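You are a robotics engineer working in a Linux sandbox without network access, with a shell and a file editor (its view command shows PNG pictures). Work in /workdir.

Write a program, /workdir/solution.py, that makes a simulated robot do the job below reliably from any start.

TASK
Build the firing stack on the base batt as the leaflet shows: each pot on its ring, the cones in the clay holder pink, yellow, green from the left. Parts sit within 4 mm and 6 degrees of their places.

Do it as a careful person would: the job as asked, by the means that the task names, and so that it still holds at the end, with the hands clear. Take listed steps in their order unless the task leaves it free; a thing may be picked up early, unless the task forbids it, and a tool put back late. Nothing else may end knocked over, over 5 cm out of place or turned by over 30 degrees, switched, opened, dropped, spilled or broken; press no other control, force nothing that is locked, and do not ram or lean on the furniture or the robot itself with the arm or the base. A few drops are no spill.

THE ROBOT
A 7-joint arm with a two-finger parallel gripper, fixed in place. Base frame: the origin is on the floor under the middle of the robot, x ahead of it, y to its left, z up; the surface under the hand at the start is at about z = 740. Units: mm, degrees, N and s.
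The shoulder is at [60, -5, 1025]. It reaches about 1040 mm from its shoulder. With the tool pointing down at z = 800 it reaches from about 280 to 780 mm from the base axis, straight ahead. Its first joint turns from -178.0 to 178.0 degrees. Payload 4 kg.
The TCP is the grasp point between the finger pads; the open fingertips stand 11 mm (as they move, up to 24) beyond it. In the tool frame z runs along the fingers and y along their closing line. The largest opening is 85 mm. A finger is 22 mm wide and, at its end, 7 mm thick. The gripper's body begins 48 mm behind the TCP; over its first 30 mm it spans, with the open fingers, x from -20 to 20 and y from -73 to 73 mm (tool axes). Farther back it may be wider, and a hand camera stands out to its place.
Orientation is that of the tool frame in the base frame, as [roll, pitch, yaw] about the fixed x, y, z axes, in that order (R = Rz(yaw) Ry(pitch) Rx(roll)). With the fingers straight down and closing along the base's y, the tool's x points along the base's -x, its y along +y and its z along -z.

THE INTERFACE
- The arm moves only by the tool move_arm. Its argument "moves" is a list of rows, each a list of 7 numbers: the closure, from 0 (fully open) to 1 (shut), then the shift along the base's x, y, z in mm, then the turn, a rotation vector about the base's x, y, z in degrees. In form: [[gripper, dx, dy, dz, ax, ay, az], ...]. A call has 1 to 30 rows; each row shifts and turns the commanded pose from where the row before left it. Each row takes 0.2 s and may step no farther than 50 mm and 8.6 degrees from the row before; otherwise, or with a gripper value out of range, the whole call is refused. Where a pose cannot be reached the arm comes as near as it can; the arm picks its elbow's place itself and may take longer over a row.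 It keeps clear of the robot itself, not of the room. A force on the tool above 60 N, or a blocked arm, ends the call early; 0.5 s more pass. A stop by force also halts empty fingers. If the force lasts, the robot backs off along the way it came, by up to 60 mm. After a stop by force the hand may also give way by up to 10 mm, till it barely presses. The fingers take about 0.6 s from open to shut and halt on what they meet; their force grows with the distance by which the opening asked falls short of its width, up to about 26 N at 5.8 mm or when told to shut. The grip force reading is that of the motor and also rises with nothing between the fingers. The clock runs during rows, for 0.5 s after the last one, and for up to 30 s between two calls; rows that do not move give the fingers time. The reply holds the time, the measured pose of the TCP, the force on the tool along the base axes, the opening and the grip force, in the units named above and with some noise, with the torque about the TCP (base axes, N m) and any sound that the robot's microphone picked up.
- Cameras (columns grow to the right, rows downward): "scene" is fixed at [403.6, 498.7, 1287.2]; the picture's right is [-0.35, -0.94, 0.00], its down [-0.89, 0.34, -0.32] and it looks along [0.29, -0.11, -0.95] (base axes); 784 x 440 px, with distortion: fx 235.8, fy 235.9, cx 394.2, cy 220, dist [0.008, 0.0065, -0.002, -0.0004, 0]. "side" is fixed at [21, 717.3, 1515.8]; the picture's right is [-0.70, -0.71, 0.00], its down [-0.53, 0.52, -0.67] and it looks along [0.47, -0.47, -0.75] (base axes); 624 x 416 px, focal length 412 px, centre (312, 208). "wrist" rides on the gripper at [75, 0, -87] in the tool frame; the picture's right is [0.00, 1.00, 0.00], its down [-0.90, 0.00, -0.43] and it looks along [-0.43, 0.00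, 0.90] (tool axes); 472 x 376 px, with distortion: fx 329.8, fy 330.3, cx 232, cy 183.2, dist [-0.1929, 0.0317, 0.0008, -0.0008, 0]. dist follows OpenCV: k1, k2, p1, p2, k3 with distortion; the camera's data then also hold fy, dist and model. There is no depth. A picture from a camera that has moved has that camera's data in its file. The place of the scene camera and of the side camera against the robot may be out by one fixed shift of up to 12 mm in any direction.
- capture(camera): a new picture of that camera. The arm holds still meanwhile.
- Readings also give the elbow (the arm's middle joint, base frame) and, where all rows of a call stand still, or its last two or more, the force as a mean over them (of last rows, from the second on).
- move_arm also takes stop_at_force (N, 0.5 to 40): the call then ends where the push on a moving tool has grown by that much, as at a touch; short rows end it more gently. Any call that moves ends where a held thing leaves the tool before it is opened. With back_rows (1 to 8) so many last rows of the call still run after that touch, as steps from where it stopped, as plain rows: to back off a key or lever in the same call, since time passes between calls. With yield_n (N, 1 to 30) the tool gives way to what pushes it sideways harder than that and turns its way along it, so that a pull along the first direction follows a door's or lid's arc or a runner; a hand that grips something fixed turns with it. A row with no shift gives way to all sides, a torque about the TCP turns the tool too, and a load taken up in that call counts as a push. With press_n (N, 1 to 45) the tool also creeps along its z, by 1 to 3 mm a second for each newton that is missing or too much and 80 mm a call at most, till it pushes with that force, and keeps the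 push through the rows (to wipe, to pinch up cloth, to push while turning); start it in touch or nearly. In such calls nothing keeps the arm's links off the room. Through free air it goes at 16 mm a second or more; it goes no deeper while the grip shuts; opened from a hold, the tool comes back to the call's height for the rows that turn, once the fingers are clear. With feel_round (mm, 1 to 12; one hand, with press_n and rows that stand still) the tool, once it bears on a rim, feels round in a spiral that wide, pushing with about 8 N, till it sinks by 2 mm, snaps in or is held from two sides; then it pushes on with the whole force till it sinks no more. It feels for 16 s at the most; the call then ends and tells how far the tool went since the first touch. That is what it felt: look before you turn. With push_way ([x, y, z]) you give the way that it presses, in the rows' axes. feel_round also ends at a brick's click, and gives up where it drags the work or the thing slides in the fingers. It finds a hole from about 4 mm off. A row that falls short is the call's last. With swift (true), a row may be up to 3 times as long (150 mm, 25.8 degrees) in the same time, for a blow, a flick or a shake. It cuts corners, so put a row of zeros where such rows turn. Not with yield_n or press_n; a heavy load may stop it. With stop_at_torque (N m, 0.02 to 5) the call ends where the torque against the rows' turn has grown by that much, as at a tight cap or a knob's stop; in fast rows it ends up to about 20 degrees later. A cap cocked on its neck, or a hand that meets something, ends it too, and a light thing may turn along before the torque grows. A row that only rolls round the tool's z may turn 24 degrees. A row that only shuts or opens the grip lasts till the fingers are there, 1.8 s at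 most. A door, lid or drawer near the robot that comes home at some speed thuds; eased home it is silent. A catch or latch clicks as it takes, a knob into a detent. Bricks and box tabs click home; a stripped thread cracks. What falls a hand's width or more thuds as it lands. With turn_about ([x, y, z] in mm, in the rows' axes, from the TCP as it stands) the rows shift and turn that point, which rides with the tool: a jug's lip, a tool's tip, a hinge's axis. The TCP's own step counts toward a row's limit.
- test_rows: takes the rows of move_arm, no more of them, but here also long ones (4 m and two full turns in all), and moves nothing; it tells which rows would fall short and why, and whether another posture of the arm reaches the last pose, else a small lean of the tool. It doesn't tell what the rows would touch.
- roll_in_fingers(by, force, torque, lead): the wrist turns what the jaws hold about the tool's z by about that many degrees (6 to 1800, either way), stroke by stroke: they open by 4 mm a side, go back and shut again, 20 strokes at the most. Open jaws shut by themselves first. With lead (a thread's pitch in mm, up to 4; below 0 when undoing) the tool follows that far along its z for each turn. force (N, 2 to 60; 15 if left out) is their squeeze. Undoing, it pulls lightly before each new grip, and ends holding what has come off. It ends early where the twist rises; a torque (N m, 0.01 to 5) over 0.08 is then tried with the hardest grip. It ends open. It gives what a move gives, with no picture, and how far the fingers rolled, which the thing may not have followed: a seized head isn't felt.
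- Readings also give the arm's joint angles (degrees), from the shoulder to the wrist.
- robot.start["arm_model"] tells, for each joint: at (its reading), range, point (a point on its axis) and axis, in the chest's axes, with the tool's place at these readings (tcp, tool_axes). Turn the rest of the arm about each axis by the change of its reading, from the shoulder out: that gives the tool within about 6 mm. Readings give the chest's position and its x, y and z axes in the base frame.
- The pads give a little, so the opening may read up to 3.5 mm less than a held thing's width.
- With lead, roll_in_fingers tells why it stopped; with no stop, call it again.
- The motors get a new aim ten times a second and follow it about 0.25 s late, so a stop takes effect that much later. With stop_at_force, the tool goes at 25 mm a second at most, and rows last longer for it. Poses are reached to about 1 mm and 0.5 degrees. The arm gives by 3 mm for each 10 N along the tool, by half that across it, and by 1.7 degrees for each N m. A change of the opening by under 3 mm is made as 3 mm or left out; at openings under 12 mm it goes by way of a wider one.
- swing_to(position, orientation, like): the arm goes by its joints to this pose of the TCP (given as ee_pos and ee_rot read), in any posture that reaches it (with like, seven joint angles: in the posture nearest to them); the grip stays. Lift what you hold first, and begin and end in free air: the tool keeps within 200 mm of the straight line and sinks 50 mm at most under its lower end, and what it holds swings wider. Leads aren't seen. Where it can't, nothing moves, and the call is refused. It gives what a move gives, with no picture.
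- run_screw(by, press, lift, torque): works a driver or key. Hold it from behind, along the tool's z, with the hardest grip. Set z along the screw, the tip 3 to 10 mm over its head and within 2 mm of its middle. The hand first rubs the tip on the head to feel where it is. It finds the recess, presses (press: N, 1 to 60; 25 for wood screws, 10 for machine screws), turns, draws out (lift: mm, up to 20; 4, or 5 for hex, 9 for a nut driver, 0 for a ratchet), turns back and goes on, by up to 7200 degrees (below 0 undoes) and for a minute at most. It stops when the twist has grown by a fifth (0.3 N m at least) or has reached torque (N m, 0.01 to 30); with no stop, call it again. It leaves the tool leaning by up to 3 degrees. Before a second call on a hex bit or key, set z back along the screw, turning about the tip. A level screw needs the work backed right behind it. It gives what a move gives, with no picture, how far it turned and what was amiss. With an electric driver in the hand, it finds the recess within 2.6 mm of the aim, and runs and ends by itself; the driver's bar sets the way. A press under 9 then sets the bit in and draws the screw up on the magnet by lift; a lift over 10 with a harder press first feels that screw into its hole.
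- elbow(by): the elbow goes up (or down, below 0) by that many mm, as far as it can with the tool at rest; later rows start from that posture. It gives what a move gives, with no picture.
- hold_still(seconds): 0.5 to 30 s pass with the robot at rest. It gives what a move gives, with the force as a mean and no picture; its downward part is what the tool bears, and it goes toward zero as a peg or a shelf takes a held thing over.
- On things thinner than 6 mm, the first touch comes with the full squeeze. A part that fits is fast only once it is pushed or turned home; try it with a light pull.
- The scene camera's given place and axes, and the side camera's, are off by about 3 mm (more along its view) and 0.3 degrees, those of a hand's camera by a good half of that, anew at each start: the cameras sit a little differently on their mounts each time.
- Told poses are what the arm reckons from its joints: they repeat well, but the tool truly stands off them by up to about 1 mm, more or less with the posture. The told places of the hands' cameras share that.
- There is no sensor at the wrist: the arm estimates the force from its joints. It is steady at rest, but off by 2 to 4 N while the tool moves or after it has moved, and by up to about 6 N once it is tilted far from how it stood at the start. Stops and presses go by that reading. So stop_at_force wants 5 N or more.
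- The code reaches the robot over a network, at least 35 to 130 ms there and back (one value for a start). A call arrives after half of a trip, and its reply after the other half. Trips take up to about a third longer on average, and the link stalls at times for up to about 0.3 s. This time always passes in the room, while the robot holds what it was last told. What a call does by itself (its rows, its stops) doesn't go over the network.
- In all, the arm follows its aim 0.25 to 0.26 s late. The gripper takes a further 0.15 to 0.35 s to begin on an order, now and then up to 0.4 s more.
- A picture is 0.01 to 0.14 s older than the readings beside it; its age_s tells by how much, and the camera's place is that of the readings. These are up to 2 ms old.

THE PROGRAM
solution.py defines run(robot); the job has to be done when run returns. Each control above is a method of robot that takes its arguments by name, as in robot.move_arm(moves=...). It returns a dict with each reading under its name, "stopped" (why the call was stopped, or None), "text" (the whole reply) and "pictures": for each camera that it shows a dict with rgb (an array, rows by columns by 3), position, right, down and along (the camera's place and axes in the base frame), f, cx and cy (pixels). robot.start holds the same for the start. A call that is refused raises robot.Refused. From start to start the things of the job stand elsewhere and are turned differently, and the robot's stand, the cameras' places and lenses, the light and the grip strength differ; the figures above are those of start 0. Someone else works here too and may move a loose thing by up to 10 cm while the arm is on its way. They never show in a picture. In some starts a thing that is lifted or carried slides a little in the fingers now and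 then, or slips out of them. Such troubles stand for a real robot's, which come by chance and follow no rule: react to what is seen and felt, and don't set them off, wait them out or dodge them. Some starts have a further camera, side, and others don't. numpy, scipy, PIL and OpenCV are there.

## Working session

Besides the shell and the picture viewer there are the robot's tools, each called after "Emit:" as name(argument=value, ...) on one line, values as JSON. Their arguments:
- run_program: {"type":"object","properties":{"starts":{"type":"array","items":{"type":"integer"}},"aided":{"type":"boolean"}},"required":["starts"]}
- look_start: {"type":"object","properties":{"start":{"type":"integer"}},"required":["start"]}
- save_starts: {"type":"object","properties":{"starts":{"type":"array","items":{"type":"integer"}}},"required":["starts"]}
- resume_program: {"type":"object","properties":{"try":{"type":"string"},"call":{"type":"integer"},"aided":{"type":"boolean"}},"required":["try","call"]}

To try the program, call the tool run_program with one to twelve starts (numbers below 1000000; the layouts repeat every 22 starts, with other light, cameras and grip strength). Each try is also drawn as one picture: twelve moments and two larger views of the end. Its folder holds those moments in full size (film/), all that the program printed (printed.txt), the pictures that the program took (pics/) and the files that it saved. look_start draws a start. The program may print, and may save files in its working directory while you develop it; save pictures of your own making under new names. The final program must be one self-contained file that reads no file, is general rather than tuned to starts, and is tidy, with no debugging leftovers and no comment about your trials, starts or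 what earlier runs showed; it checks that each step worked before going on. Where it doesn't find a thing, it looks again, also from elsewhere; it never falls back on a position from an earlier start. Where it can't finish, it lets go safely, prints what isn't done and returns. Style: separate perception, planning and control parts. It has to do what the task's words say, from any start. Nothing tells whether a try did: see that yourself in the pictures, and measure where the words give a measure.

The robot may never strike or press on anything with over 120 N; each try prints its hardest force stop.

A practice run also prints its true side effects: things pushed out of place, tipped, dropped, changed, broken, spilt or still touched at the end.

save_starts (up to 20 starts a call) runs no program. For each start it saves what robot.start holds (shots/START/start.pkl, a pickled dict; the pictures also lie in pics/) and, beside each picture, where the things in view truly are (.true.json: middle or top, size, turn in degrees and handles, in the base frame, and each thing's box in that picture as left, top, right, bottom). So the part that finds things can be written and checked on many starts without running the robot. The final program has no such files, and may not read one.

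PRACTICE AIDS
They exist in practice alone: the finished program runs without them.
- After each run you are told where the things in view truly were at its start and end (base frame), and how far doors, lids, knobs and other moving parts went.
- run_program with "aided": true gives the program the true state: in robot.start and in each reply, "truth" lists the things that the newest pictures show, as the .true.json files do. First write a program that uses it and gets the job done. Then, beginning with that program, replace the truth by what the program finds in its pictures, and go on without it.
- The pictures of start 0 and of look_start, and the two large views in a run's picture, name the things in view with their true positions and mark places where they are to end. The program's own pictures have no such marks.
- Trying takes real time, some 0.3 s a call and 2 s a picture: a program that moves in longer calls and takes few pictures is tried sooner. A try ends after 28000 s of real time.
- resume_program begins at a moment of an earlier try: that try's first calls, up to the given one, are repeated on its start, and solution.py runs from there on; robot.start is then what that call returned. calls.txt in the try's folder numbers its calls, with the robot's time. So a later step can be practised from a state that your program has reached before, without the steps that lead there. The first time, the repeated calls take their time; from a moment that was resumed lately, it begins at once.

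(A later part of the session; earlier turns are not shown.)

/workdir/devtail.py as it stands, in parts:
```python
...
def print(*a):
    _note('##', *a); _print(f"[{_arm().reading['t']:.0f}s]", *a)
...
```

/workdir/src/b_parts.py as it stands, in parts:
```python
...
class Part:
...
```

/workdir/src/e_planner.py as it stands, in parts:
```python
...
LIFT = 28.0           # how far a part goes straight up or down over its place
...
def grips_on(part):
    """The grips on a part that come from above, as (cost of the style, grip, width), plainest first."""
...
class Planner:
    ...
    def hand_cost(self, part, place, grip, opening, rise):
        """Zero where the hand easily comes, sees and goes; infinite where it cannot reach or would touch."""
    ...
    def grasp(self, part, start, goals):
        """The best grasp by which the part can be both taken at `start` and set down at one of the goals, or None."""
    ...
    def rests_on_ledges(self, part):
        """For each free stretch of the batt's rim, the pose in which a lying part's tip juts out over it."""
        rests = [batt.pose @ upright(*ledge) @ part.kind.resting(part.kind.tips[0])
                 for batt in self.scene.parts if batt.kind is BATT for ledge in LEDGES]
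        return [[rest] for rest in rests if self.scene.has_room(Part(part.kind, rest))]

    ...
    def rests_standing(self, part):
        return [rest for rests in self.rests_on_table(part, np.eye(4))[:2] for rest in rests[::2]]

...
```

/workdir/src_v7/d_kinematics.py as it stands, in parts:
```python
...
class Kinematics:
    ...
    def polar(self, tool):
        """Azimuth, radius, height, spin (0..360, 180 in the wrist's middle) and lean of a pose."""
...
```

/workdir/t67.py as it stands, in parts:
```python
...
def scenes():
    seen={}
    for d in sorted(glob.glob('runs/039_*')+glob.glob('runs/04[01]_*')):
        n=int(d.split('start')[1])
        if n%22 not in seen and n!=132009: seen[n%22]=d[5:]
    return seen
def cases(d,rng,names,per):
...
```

View /workdir/v/a.png

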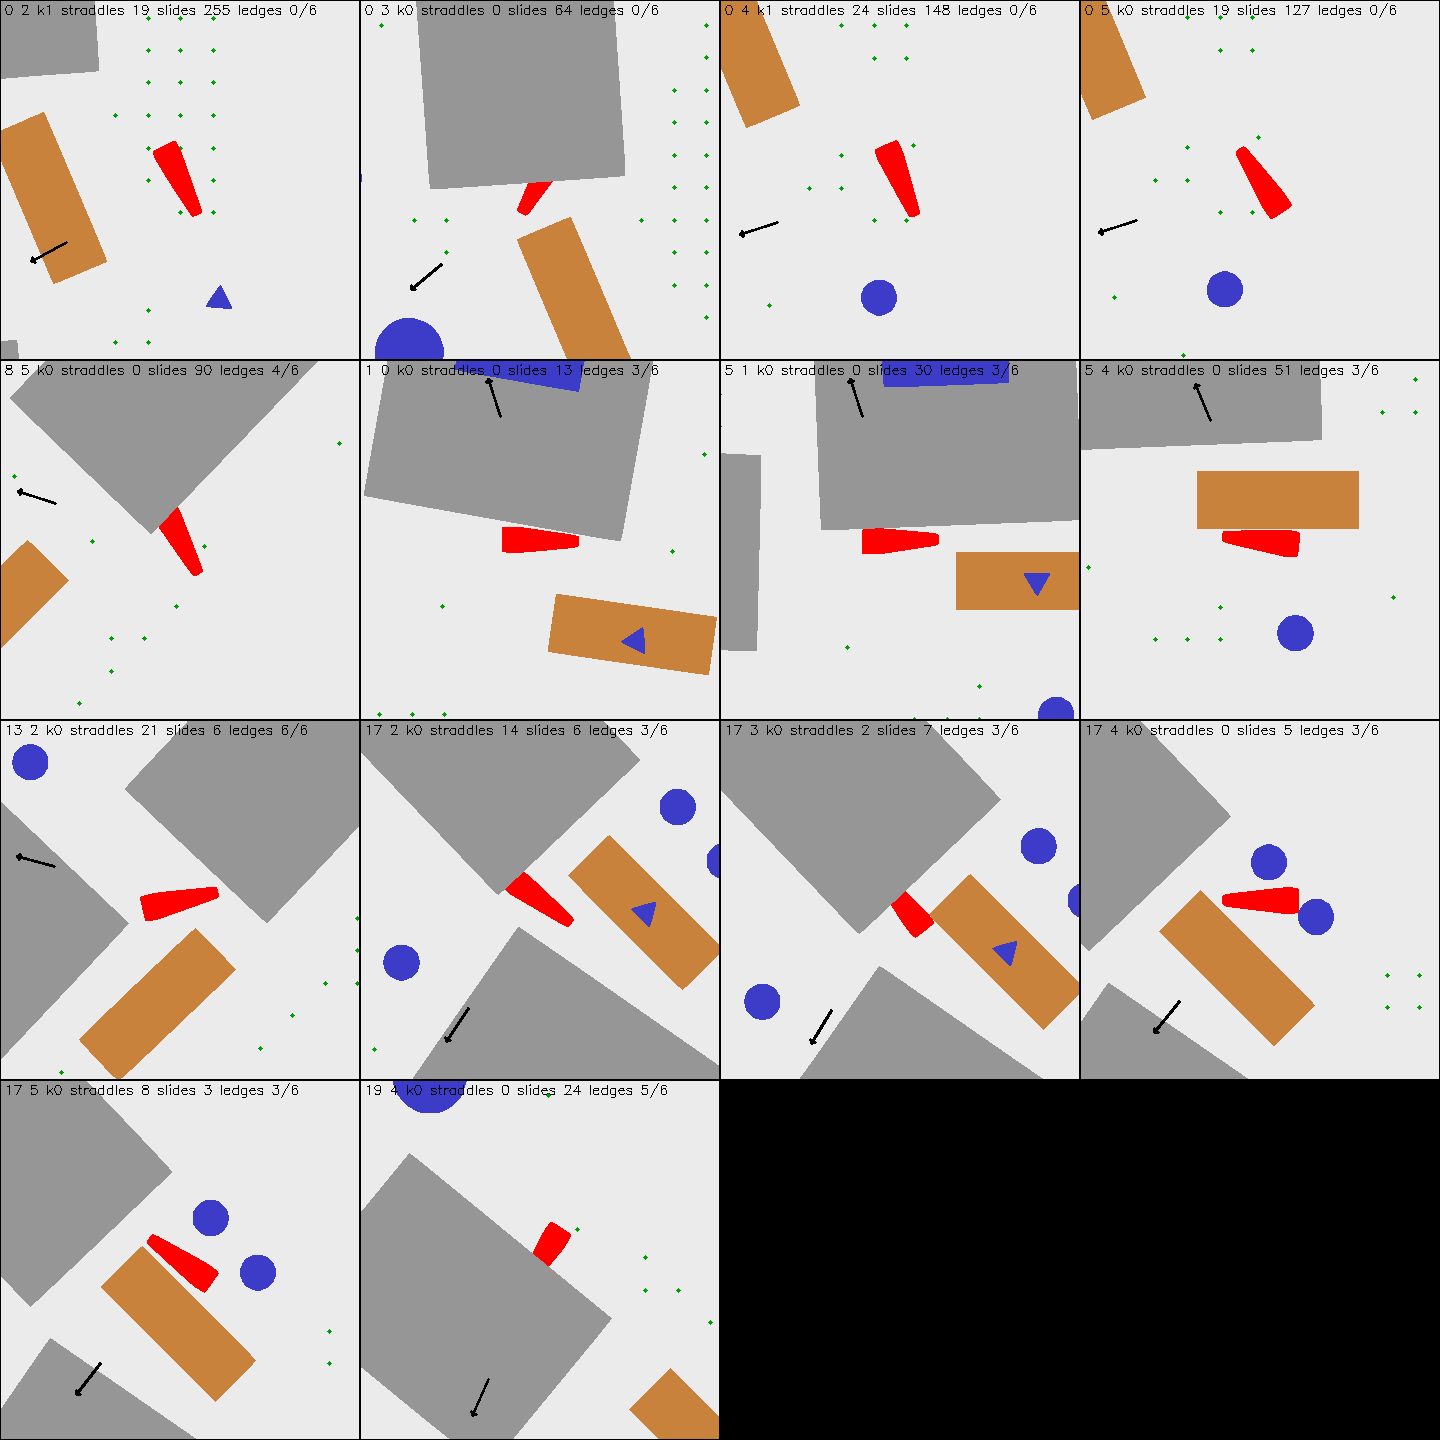

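```bash
cd /workdir; cat > t72.py <<'E'
from t70 import *
rng=np.random.default_rng(1)
for n,d in sorted(scenes().items()):
    out=[]
    for j,(L,S,K,P,c) in enumerate(cases(d,rng,['pink cone','green cone'],1)):
        st=P.rests_standing(c); rests=[r for r, in P.rests_on_ledges(c)]
        out.append(''.join('+' if P.grasp(c,r,st) else 'p' if any(P.hand_cost(c,r,g,w+11,LIFT)<np.inf for s,g,w in grips_on(Part(c.kind,r)) if w<20) else '-' for r in rests))
        if n==0 and j==0:
            print(len(st),[r[:2,3].round() for r in st[::12]])
            for r in rests:
                print(r[:3,3].round(),K.polar(r)[:2].round())
                for s,g,w in grips_on(Part(c.kind,r)):
                    if w<20 and s<.6: print('   ',round(s,1),why(P,c,r,g,w+11,LIFT))
    print(n,out)
E
python3 t72.py
```

```text
24 [array([729., -14.]), array([729., -89.])]
[525. 127. 762.] [ 15. 482.]
    0.0 strain [inf inf inf] post [770. 134. -12.] spin 167 low 2.0 room -10.8 self 3.9
    0.0 strain [inf inf inf] post [770. 134. 168.] spin 347 low 2.9 room -11.2 self 3.9
    0.2 strain [inf inf inf] post [796. 139. -13.] spin 167 low -14.3 room -11.3 self 3.7
    0.2 strain [inf inf inf] post [741. 129. -12.] spin 167 low 2.8 room -9.1 self 3.4
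    0.2 strain [inf inf inf] post [796. 139. 167.] spin 347 low 3.2 room -11.5 self 3.7
    0.2 strain [inf inf inf] post [741. 129. 168.] spin 347 low 2.8 room -4.1 self 3.4
    0.5 strain [0.4 0.4 inf] post [705. 105. -10.] spin 167 low 3.0 room -2.8 self 3.4
    0.5 strain [inf inf inf] post [705. 105. 170.] spin 347 low 3.0 room 2.2 self 3.4
[383. 124. 762.] [ 21. 346.]
    0.0 strain [inf inf inf] post [136. -87. -64.] spin 336 low 2.0 room 5.4 self 3.9
    0.0 strain [inf inf inf] post [136. -87. 116.] spin 156 low 2.9 room 5.4 self 3.9
    0.2 strain [inf inf inf] post [148. -84. -74.] spin 336 low -14.3 room 6.8 self 3.7
    0.2 strain [inf inf inf] post [137. -80. -48.] spin 336 low 2.8 room 4.3 self 3.4
    0.2 strain [inf inf inf] post [148. -84. 106.] spin 156 low 3.2 room 6.8 self 3.7
    0.2 strain [inf inf inf] post [137. -80. 132.] spin 156 low 2.8 room 4.3 self 3.4
    0.5 strain [inf inf inf] post [154. -61. -30.] spin 336 low 3.0 room 3.8 self 3.4
    0.5 strain [inf inf inf] post [154. -61. 150.] spin 156 low 3.0 room 3.8 self 3.4
[505.  90. 762.] [ 11. 454.]
    0.0 strain [0. 0. 0.] post [495.  63. -26.] spin 87 low 2.1 room -7.1 self 3.9
    0.0 strain [1.5 1.4 1.3] post [495.  63. 154.] spin 267 low 2.9 room -4.0 self 3.9
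    0.2 strain [0. 0. 0.] post [510.  70. -23.] spin 87 low -14.2 room -5.8 self 3.7
    0.2 strain [0. 0. 0.] post [482.  57. -31.] spin 87 low 2.8 room -4.0 self 3.4
    0.2 strain [1.8 1.6 1.5] post [510.  70. 157.] spin 267 low 3.2 room -4.0 self 3.7
    0.2 strain [1.3 1.1 1. ] post [482.  57. 149.] spin 267 low 2.8 room -4.0 self 3.4
    0.5 strain [0. 0. 0.] post [469.  50. -37.] spin 86 low 3.1 room -4.0 self 3.4
    0.5 strain [0.9 0.7 0.7] post [469.  50. 143.] spin 266 low 3.1 room -4.0 self 3.4
[405.  89. 762.] [ 14. 356.]
    0.0 strain [0. 0. 0.] post [408.  56. -13.] spin 86 low 2.1 room -6.9 self 3.9
    0.0 strain [inf inf inf] post [408.  56. 167.] spin 266 low 2.9 room -5.1 self 3.9
    0.2 strain [0. 0. 0.] post [425.  62. -10.] spin 86 low -14.2 room -7.3 self 3.7
    0.2 strain [0. 0. 0.] post [391.  50. -16.] spin 86 low 2.8 room -7.0 self 3.4
    0.2 strain [inf inf inf] post [425.  62. 170.] spin 266 low 3.2 room -7.3 self 3.7
    0.2 strain [inf inf 1.8] post [391.  50. 164.] spin 266 low 2.8 room -1.1 self 3.4
    0.5 strain [0. 0. 0.] post [375.  42. -21.] spin 85 low 3.1 room -6.6 self 3.4
    0.5 strain [inf 1.6 1.3] post [375.  42. 159.] spin 265 low 3.1 room 3.8 self 3.4
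[526.  87. 762.] [ 11. 474.]
    0.0 strain [inf inf inf] post [765. 135.  -8.] spin 171 low 2.0 room -0.9 self 3.9
    0.0 strain [inf inf inf] post [765. 135. 172.] spin 351 low 2.9 room -0.9 self 3.9
    0.2 strain [inf inf inf] post [791. 139.  -9.] spin 171 low -14.3 room -6.5 self 3.7
    0.2 strain [inf inf inf] post [736. 130.  -8.] spin 171 low 2.8 room 4.3 self 3.4
    0.2 strain [inf inf inf] post [791. 139. 171.] spin 351 low 3.2 room -6.5 self 3.7
    0.2 strain [inf inf inf] post [736. 130. 172.] spin 351 low 2.8 room 4.3 self 3.4
    0.5 strain [0.2 0.3 inf] post [700. 103.  -6.] spin 171 low 3.1 room 3.8 self 3.4
    0.5 strain [inf inf inf] post [700. 103. 174.] spin 351 low 3.1 room 3.8 self 3.4
[384.  84. 762.] [ 15. 334.]
    0.0 strain [inf inf inf] post [ 102. -127. -104.] spin 343 low 2.0 room 5.4 self 3.9
    0.0 strain [inf inf inf] post [ 102. -127.   76.] spin 163 low 2.9 room 5.4 self 3.9
    0.2 strain [inf inf inf] post [ 118. -105. -101.] spin 343 low -14.3 room 6.8 self 3.7
    0.2 strain [inf inf inf] post [ 104. -126.  -71.] spin 343 low 2.8 room 4.3 self 3.4
    0.2 strain [inf inf inf] post [ 118. -105.   79.] spin 163 low 3.2 room 6.8 self 3.7
    0.2 strain [inf inf inf] post [ 104. -126.  109.] spin 163 low 2.8 room 4.3 self 3.4
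    0.5 strain [inf inf inf] post [125. -81. -31.] spin 344 low 3.0 room 3.8 self 3.4
    0.5 strain [inf inf inf] post [125. -81. 149.] spin 164 low 3.0 room 3.8 self 3.4
0 ['+p-++p', 'pp-ppp']
1 ['p+ppp+', '++ppp+']
2 ['-+ppp-', '-+ppp-']
3 ['++++p+', '++++p+']
4 ['p+--p+', 'p+--p+']
5 ['++-pp+', '++-pp+']
6 ['+p-++p', '+p-++p']
7 ['p+++p+', 'p+++p+']
8 ['+-+++p', '+-+++p']
9 ['++pp++', '++pp++']
10 ['++++++', '++ppp+']
11 ['p+++p+', 'p+++p+']
12 ['++-+++', '++-+++']
13 ['++++++', '++++++']
14 ['+p-++p', '+p-++p']
15 ['+-p+pp', '+ppppp']
16 ['++ppp+', '++ppp+']
17 ['p+p+p+', 'p+p+p+']
18 ['++p+++', '++p+++']
19 ['-+p+++', '-+++++']
```

```bash
cd /workdir; ls; cat build.sh; wc -l src/*.py; cat ed.py
```

```text
a.txt
b.txt
build.sh
core0.py
dev.py
devtail.py
ed.py
ev.py
ev2.py
ev3.py
ev4.sh
exp1.py
faults.py
faults2.py
faults3.py
faults4.py
geo.py
lab.py
light.pkl
main_explore.py
main_survey.py
p_flat.pkl
pics
runs
sheet.py
shots
sights.pkl
solution.py
src
src_v1
src_v2
src_v3
src_v4
src_v5
src_v6
src_v7
start0
state.py
t1.py
t10.py
t11.py
t12.py
t13.py
t14.py
t15.py
t16.py
t17.py
t18.py
t19.py
t2.py
t20.py
t21.py
t22.py
t23.py
t24.py
t25.py
t26.py
t27.py
t28.py
t29.py
t3.py
t30.py
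t31.py
t32.py
t33.py
t34.py
t35.py
t36.py
t37.py
t38.py
t39.py
t4.py
t40.py
t41.py
t42.py
t43.py
t44.py
t45.py
t46.py
t47.py
t48.py
t49.py
t5.py
t50.py
t51.py
t52.py
t53.py
t54.py
t55.py
t56.py
t57.py
t58.py
t59.py
t6.py
t60.py
t61.py
t62.py
t63.py
t64.py
t65.py
t66.py
t67.py
t68.py
t69.py
t7.py
t70.py
t71.py
t72.py
t8.py
t9.py
tl.py
v
wreck.pkl
#!/bin/bash
cd /workdir; python3 - "$1" <<'PY'
import glob,sys
s='\n\n'.join(open(f).read().rstrip('\n')+'\n' for f in sorted(glob.glob('src/*.py')))
if sys.argv[1]!='final': s+=open('devtail.py').read()
compile(s,'solution.py','exec'); open('solution.py','w').write(s); print(s.count('\n'),'lines')
PY
   245 src/a_geometry.py
    38 src/b_hand.py
   163 src/b_parts.py
    98 src/c_view.py
   160 src/c_xfit.py
   302 src/c_yfind.py
    70 src/d_kinematics.py
   303 src/e_planner.py
    95 src/f_arm.py
   533 src/g_builder.py
  2007 total
def sub(f,a,b):
    f='/workdir/'+f; s=open(f).read(); assert s.count(a)==1,(f,a,s.count(a)); open(f,'w').write(s.replace(a,b))
def between(f,a,b,new):
    f='/workdir/'+f; s=open(f).read(); assert s.count(a)==1,(f,a,s.count(a)); i=s.index(a); j=s.index(b,i+1) if b else len(s); open(f,'w').write(s[:i]+new+s[j:])
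```

```bash
cd /workdir; cat src/e_planner.py
```

```text
# ======================================================================================
# Planning: grasps, routes and viewpoints
# ======================================================================================

APPROACH = 65.0       # how far before a grasp the hand stops to look
LIFT = 28.0           # how far a part goes straight up or down over its place
RELEASE_PLAY = 9.0    # by how much the fingers open to let go
SLIDE = 150.0         # how far a fallen part may be slid in one go
LEANS = (0, 12, 22, 32, 42, 52)
SIDE_LEANS = (45, 38, 52, 60, 75, 90, 110, 122, 135)
LEDGES = [(-100, 10, 16, -90), (100, 10, 16, 90), (-50, 75, 16, 180), (50, 75, 16, 180),
          (-100, 50, 16, -90), (100, 50, 16, 90)]


def hand_points(opening):
    return np.vstack([*finger_links(round(opening)), HAND_BODY])


def pad_points(opening):
    return np.vstack(finger_links(round(opening))[:2])


def backed(tool, distance):
    return shifted(tool, -distance * tool[:3, 2])


def grip_on(kind, height, yaw, lean, roll=0.0):
    """The tool in the part's frame, with the pads across its axis and their lowest corners at `height`."""
    bite = min(12.0, (kind.shape.height - height) / 2)
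    tool = tool_pose((0, 0, 0), yaw, lean) @ pose(turn=(roll, 0, 0))
    tool = backed(tool, finger_reach(kind.grip_width) - bite)
    return shifted(tool, (height - apply(tool, pad_points(kind.grip_width))[:, 2].min()) * UP)


def standing_grips(kind):
    ways = itertools.product(enumerate(kind.grip_heights), kind.grip_yaws, LEANS, kind.grip_rolls)
    for (rank, height), yaw, lean, roll in ways:
        yield 0.8 * rank + (lean / 25) ** 2 + (roll / 5) ** 2, grip_on(kind, height, yaw, lean, roll), kind.grip_width


def side_grips(part):
    """Grips across a round part that lies, with the fingertips just off the ground or just under its axis."""
    kind = part.kind
    levels = part.surface[:, 2].min() + 2.5, part.middle[2] - 7
    ways = itertools.product(enumerate((0.55, 0.4, 0.7)), enumerate(levels), SIDE_LEANS, (1, -1))
    for (rank, share), (shallow, level), lean, side in ways:
        grip = tool_pose((0, 0, share * kind.shape.height), 90 * side, lean * side)
        tool = part.pose @ grip
        lack = max(level - apply(tool, pad_points(kind.grip_width))[:, 2].min(), 0)
        style = 0.4 * rank + 2 * shallow + abs(lean - 45) / 30
        yield style, backed(grip, lack / max(-tool[2, 2], 0.1)), kind.grip_width


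def end_grips(kind, depth):
    """Grips on both ends of a part that lies, with the fingertips this far under its axis."""
    length = kind.shape.height
    for side, lean in itertools.product((1, -1), (0, 20, -20, 40, -40)):
        from_above = tool_pose((0, -depth, length / 2), 90, 90) @ pose(turn=(0, 0, 90 * side))
        corner = pose((11 * np.sign(lean), 0, -finger_reach(length)))
        yield 3 + (lean / 25) ** 2, from_above @ pose(turn=(0, lean, 0)) @ corner, length


def tip_grips(kind):
    """Grips on a lying cone's tip. Pads slide off its slopes, so the tip has to jut out over a ledge."""
    for side, lean in itertools.product((1, -1), SIDE_LEANS):
        yield abs(lean - 45) / 30, grip_on(kind, kind.shape.height / 2 + 4, 90 * side, lean * side), 13.0


def straddles(part, opening):
    """Poses in which the fingers stand astride a lying part, just clear of it, as (cost of the style, grip)."""
    yaw, weight = np.degrees(np.arctan2(part.pose[1, 2], part.pose[0, 2])), part.weight
    for side, lean, roll in itertools.product((0, 180), (0, 12, -12, 25, -25, 40, -40), (0, 25, -25)):
        tool = backed(tool_pose(weight + 50 * UP, yaw + side, lean) @ pose(turn=(roll, 0, 0)), finger_reach(opening))
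        while part.gap(apply(tool, pad_points(opening))).min() > 2.5 and tool[2, 3] > weight[2]:
            tool = shifted(tool, -UP)
        yield (lean / 25) ** 2 + (roll / 10) ** 2, inverse(part.pose) @ tool


def grips_on(part):
    """The grips on a part that come from above, as (cost of the style, grip, width), plainest first."""
    kind = part.kind
    if not part.fallen:
        grips = standing_grips(kind)
    elif kind in CONES:
        grips = [*tip_grips(kind), *end_grips(kind, 0.3)]
    else:
        grips = [*side_grips(part), *(end_grips(kind, 9) if kind in (VASE, SHORT_PROP) else ())]
    return sorted((entry for entry in grips if (part.pose @ entry[1])[2, 2] < -0.4), key=lambda entry: entry[0])


@dataclass
class Grasp:
    grip: np.ndarray  # the tool's pose in the part's frame
    width: float      # of the part between the pads; 0 if the fingers only bear on it
    opening: float    # of the fingers on their way in
    goal: np.ndarray  # where the part is set down
    cost: float
    stopover: bool = False


class Planner:
    def __init__(self, kinematics, scene):
        self.arm, self.scene = kinematics, scene
        self.failed = []  # poses of the tool that did not work out

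    def clearance(self, points, ignored=(), horizon=30.0):
        """The least distance from these points to any part."""
        least, low, high = horizon, points.min(0), points.max(0)
        for part in self.scene.parts:
            shape = part.kind.shape
            if part in ignored or np.linalg.norm(part.middle - np.clip(part.middle, low, high)) > shape.bound + least:
                continue
            local = apply(inverse(part.pose), points)
            local = local[((local > shape.box[0] - least) & (local < shape.box[1] + least)).all(1)]
            if len(local):
                least = min(least, shape.gap(local).min())
        return least

    def hand_cost(self, part, place, grip, opening, rise):
        """Zero where the hand easily comes, sees and goes; infinite where it cannot reach or would touch."""
        tool, shape = place @ grip, part.kind.shape
        strain = max(self.arm.strain(at) for at in (tool, shifted(tool, rise * UP), backed(tool, APPROACH)))
        hand = apply(tool, hand_points(opening))
        if strain == np.inf or hand[:, 2].min() < self.scene.table + 0.4:
            return np.inf
        way = np.vstack([hand - tool[:3, 2] * back for back in (0, 12, 30, APPROACH)])
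        room = min(self.clearance(way, (part,)), 4 * (hand[:, 2].min() - self.scene.table) + 1.5)
        if room < 1.5 or shape.gap(apply(inverse(place), way)).min() < 0.8:
            return np.inf
        middle = apply(place, shape.middle)
        sights = np.vstack([np.linspace(apply(backed(tool, back), CAMERA_MOUNT[:3, 3]), middle, 30)[:-3]
                            for back in (0, APPROACH)])
        blind = self.clearance(sights, (part,), 5) < 2
        failures = sum(np.linalg.norm(tool[:3, 3] - other[:3, 3]) < 15
                       and np.linalg.norm(turn_of(tool @ inverse(other))) < 20 for other in self.failed)
        return strain + (max(12 - room, 0) / 5) ** 2 + self.overhang(hand, middle, shape) + 3 * blind + 4 * failures

    def overhang(self, hand, middle, shape):
        """A cost for reaching out beyond a far part, where the leaflet leans."""
        outward = (middle - self.arm.shoulder) * (1, 1, 0)
        beyond = ((hand - middle) @ unit(outward) - 0.58 * (hand[:, 2] - self.scene.table)).max() - shape.radius
        return (max(beyond - 10, 0) / 15) ** 2 if np.linalg.norm(outward) > 600 else 0.0

    def grasp(self, part, start, goals):
        """The best grasp by which the part can be both taken at `start` and set down at one of the goals, or None."""
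        best, places = Grasp(None, 0, 0, None, np.inf), {}
        for style, grip, width in grips_on(Part(part.kind, start)):
            if style >= best.cost:
                break
            openings = [min(width + play, FULL_OPENING) for play in ((10,) if part.kind is SHELF else (22, 11))]
            pick, opening = min((self.hand_cost(part, start, grip, opening, LIFT) + 0.7 * rank, opening)
                                for rank, opening in enumerate(openings))
            spin = self.arm.polar(start @ grip)[3]
            for goal in goals if style + pick < best.cost else ():
                key = tuple((goal @ grip).round(2).flat)
                if key not in places:
                    places[key] = (self.hand_cost(part, goal, grip, width + RELEASE_PLAY, 2 * LIFT),
                                   self.arm.polar(goal @ grip)[3])
                place, final_spin = places[key]
                cost = style + pick + place + abs(spin - final_spin) / 400 + abs(spin - 180) / 600
                if cost < best.cost:
                    best = Grasp(grip, width, opening, goal, cost)
        return best if best.cost < np.inf else None

    def rests_on_table(self, part, attitude):
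        """For a few free spots of the table, roomy and near ones first, the poses of a part in this attitude."""
        ranked, chosen = [], []
        for spot in (np.append(spot, self.scene.table) for spot in self.scene.spots):
            radius = np.linalg.norm((spot - self.arm.shoulder)[:2])
            room = self.clearance(np.linspace(spot, spot + 30 * UP, 5), (part,), 85) if 420 < radius < 780 else 0
            if room > 55:
                ranked.append(((room < 85, np.linalg.norm(spot - part.middle) + 5 * (max(radius, 680) - room)), spot))
        for _, spot in sorted(ranked, key=lambda entry: entry[0]):
            if len(chosen) < 5 and all(np.linalg.norm(spot - other) > 70 for other in chosen):
                chosen.append(spot)
        return [[upright(*spot, yaw) @ attitude for yaw in range(0, 360, 15)] for spot in chosen]

    def rests_on_ledges(self, part):
        """For each free stretch of the batt's rim, the pose in which a lying part's tip juts out over it."""
        rests = [batt.pose @ upright(*ledge) @ part.kind.resting(part.kind.tips[0])
                 for batt in self.scene.parts if batt.kind is BATT for ledge in LEDGES]
        return [[rest] for rest in rests if self.scene.has_room(Part(part.kind, rest))]

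    def rests_on_stands(self, shelf):
        """The shelf's pose on each stand that nothing else lies on."""
        rests = [shifted(stand.pose, SHELF.raised * UP) for stand in self.scene.parts if stand.kind is STAND]
        return [[rest] for rest in rests if self.scene.has_room(Part(SHELF, rest), shelf)]

    def stopover(self, part, places, goals):
        """The best grasp that sets the part aside at one of the places, from where it can go on to one of the goals."""
        options = []
        for rests in filter(lambda rests: self.grasp(part, part.pose, rests), places):
            alike = not part.kind.period and tilt_of(rests[0]) < 1
            following = [self.grasp(part, rest, goals or [rest]) for rest in rests[:1 if alike else None]]
            costs = np.resize([grasp.cost if grasp else np.inf for grasp in following], len(rests))
            grasp = self.grasp(part, part.pose, [rest for rest, cost in zip(rests, costs) if cost < costs.min() + 1.5])
            if grasp:
                options.append(replace(grasp, cost=grasp.cost + costs.min(), stopover=True))
                if options[-1].cost < 12:
                    break
        return min(options, key=lambda option: option.cost, default=None)

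    def rests_standing(self, part):
        return [rest for rests in self.rests_on_table(part, np.eye(4))[:2] for rest in rests[::2]]

    def turning_move(self, part):
        """The grasp that lays a fallen part down where it can be stood up. One on its head is tried from all sides."""
        kind, on_head = part.kind, tilt_of(part.pose) > 150
        lying = kind.resting(kind.tips[0] if on_head else tilt_of(part.pose))
        places = self.rests_on_ledges(part) if kind in CONES else self.rests_on_table(part, lying)
        standing = self.rests_standing(part)
        for twin in kind.twins(part.pose)[::3] if on_head else [part.pose]:
            part.pose = twin
            grasp = self.stopover(part, places, standing)
            if grasp:
                return grasp
        return None

    def slides(self, part):
        """The poses toward bare table to which a lying part slides freely, best first, with the ease that they gain."""
        below = [part] + [other for other in self.scene.parts if other.middle[2] < part.surface[:, 2].min()]
        ways = [np.append(way, 0) for way in self.scene.spots - part.middle[:2] if np.linalg.norm(way) < SLIDE]

        def room(place):
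            return self.clearance(apply(place, part.kind.shape.surface[::3]), below, 50)

        def ease(place):
            return room(place) - max(abs(self.arm.polar(place)[1] - 580) - 130, 0) / 3

        needed, at_first, found = min(room(part.pose), 4) - 1, ease(part.pose), []
        for way, share, turn in itertools.product(ways, (0.4, 1), (0, 40, -40, 80, -80)):
            goal = shifted(turned(part.pose, part.middle, turn * UP), share * way)
            if all(room(between(part.pose, goal, k)) > needed for k in (1, 0.1, 0.2, 0.35, 0.5, 0.75)):
                found.append((ease(goal) - at_first - share * np.linalg.norm(way) / 15 - abs(turn) / 20, goal))
        return sorted(found, key=lambda entry: -entry[0])

    def sliding_move(self, part):
        """The straddle that slides a lying part to where it can be gripped, or at least to where it has more room."""
        opening, onward = 0.8 * part.kind.grip_width - 6, self.rests_standing(part)
        if part.kind in CONES:
            onward = [rest for rest, in self.rests_on_ledges(part) if self.grasp(part, rest, onward)]
        grips = [(style + self.hand_cost(part, part.pose, grip, opening, LIFT), grip)
                 for style, grip in straddles(part, opening)]
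        grips = sorted((entry for entry in grips if entry[0] < np.inf), key=lambda entry: entry[0])[:8]
        options = []
        for gain, goal in self.slides(part) if grips else ():
            places = [between(part.pose, goal, k) for k in (1, 0.3, 0.65)]
            for cost, grip in grips:
                if all(self.hand_cost(part, place, grip, opening, LIFT) < np.inf for place in places):
                    options.append((gain, Grasp(grip, 0, opening, goal, cost, stopover=True)))
                    if self.grasp(part, goal, onward):
                        return options[-1][1]
                    break
            if len(options) > 40:
                break
        return options[0][1] if options and options[0][0] > 5 else None

    def next_move(self, part, goal):
        """The grasp that brings a part to its goal; failing that, or with no goal, one that moves it aside."""
        goals = [] if goal is None else part.kind.twins(goal)
        grasp = self.grasp(part, part.pose, goals) if goals and not part.fallen else None
        if not grasp:
            places = self.rests_on_stands(part) if part.kind is SHELF else self.rests_on_table(part, np.eye(4))
            grasp = self.stopover(part, places, goals)
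        if not grasp and part.fallen:
            grasp = self.turning_move(part) or self.sliding_move(part)
        return grasp

    def route(self, start, end, spin, opening, load=None):
        """Legs that lead up, round the shoulder and down, over all that stands in between."""
        body = hand_points(opening)[::3]
        if load:
            body = np.vstack([body, apply(inverse(start), load.surface[::2])])

        def room(poses):
            clouds, table = [apply(tool, body) for tool in poses], self.scene.table
            return min(min(self.clearance(cloud, (load,), 22), cloud[:, 2].min() - table) for cloud in clouds)

        needed, best = min(room([start, end]), 21) - 1, (-np.inf, None)
        needed_across = needed if np.linalg.norm(start[:2, 3] - end[:2, 3]) < 25 else 20
        swing = self.arm.swing(start, end, spin)
        for height in np.arange(min(start[2, 3], end[2, 3]), self.scene.table + 380, 20):
            raised = [self.arm.drawn_in(shifted(tool, max(height - tool[2, 3], 0) * UP)) for tool in swing]
            legs = [[self.arm.drawn_in(between(start, raised[0], k)) for k in (0.25, 0.5, 0.75, 1)], raised[1:],
                    [self.arm.drawn_in(between(raised[-1], end, k)) for k in (0.25, 0.5, 0.75)] + [end]]
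            slack = min(room(legs[0] + legs[2]) - needed, room(legs[1]) - needed_across)
            best = max(best, (slack, legs), key=lambda entry: entry[0])
            if slack >= 0:
                break
        return best[1] or [[start], swing[1:]]

    def viewpoint(self, target, distance, spin, tilt=0.0):
        """A pose from which the camera has the target in the free part of its picture."""
        azimuth = self.arm.polar(tool_pose(target, 0))[0]
        sight = CAMERA_MOUNT[:3, 3] + distance * unit(np.array([-0.3, 0, 1]))
        options = []
        for lean in (0, 10, 20, 30, 40, 50, -10, -20):
            tool = self.arm.from_polar(azimuth, 0, 0, spin, 0, -lean) @ pose(turn=(0, -tilt, 0))
            tool[:3, 3] = target - tool[:3, :3] @ sight
            while self.clearance(apply(tool, hand_points(FULL_OPENING))) < 25:
                tool = shifted(tool, 10 * UP)
            options.append((self.arm.strain(tool) + abs(lean) / 40, tool))
        return self.arm.drawn_in(min(options, key=lambda option: option[0])[1])
```

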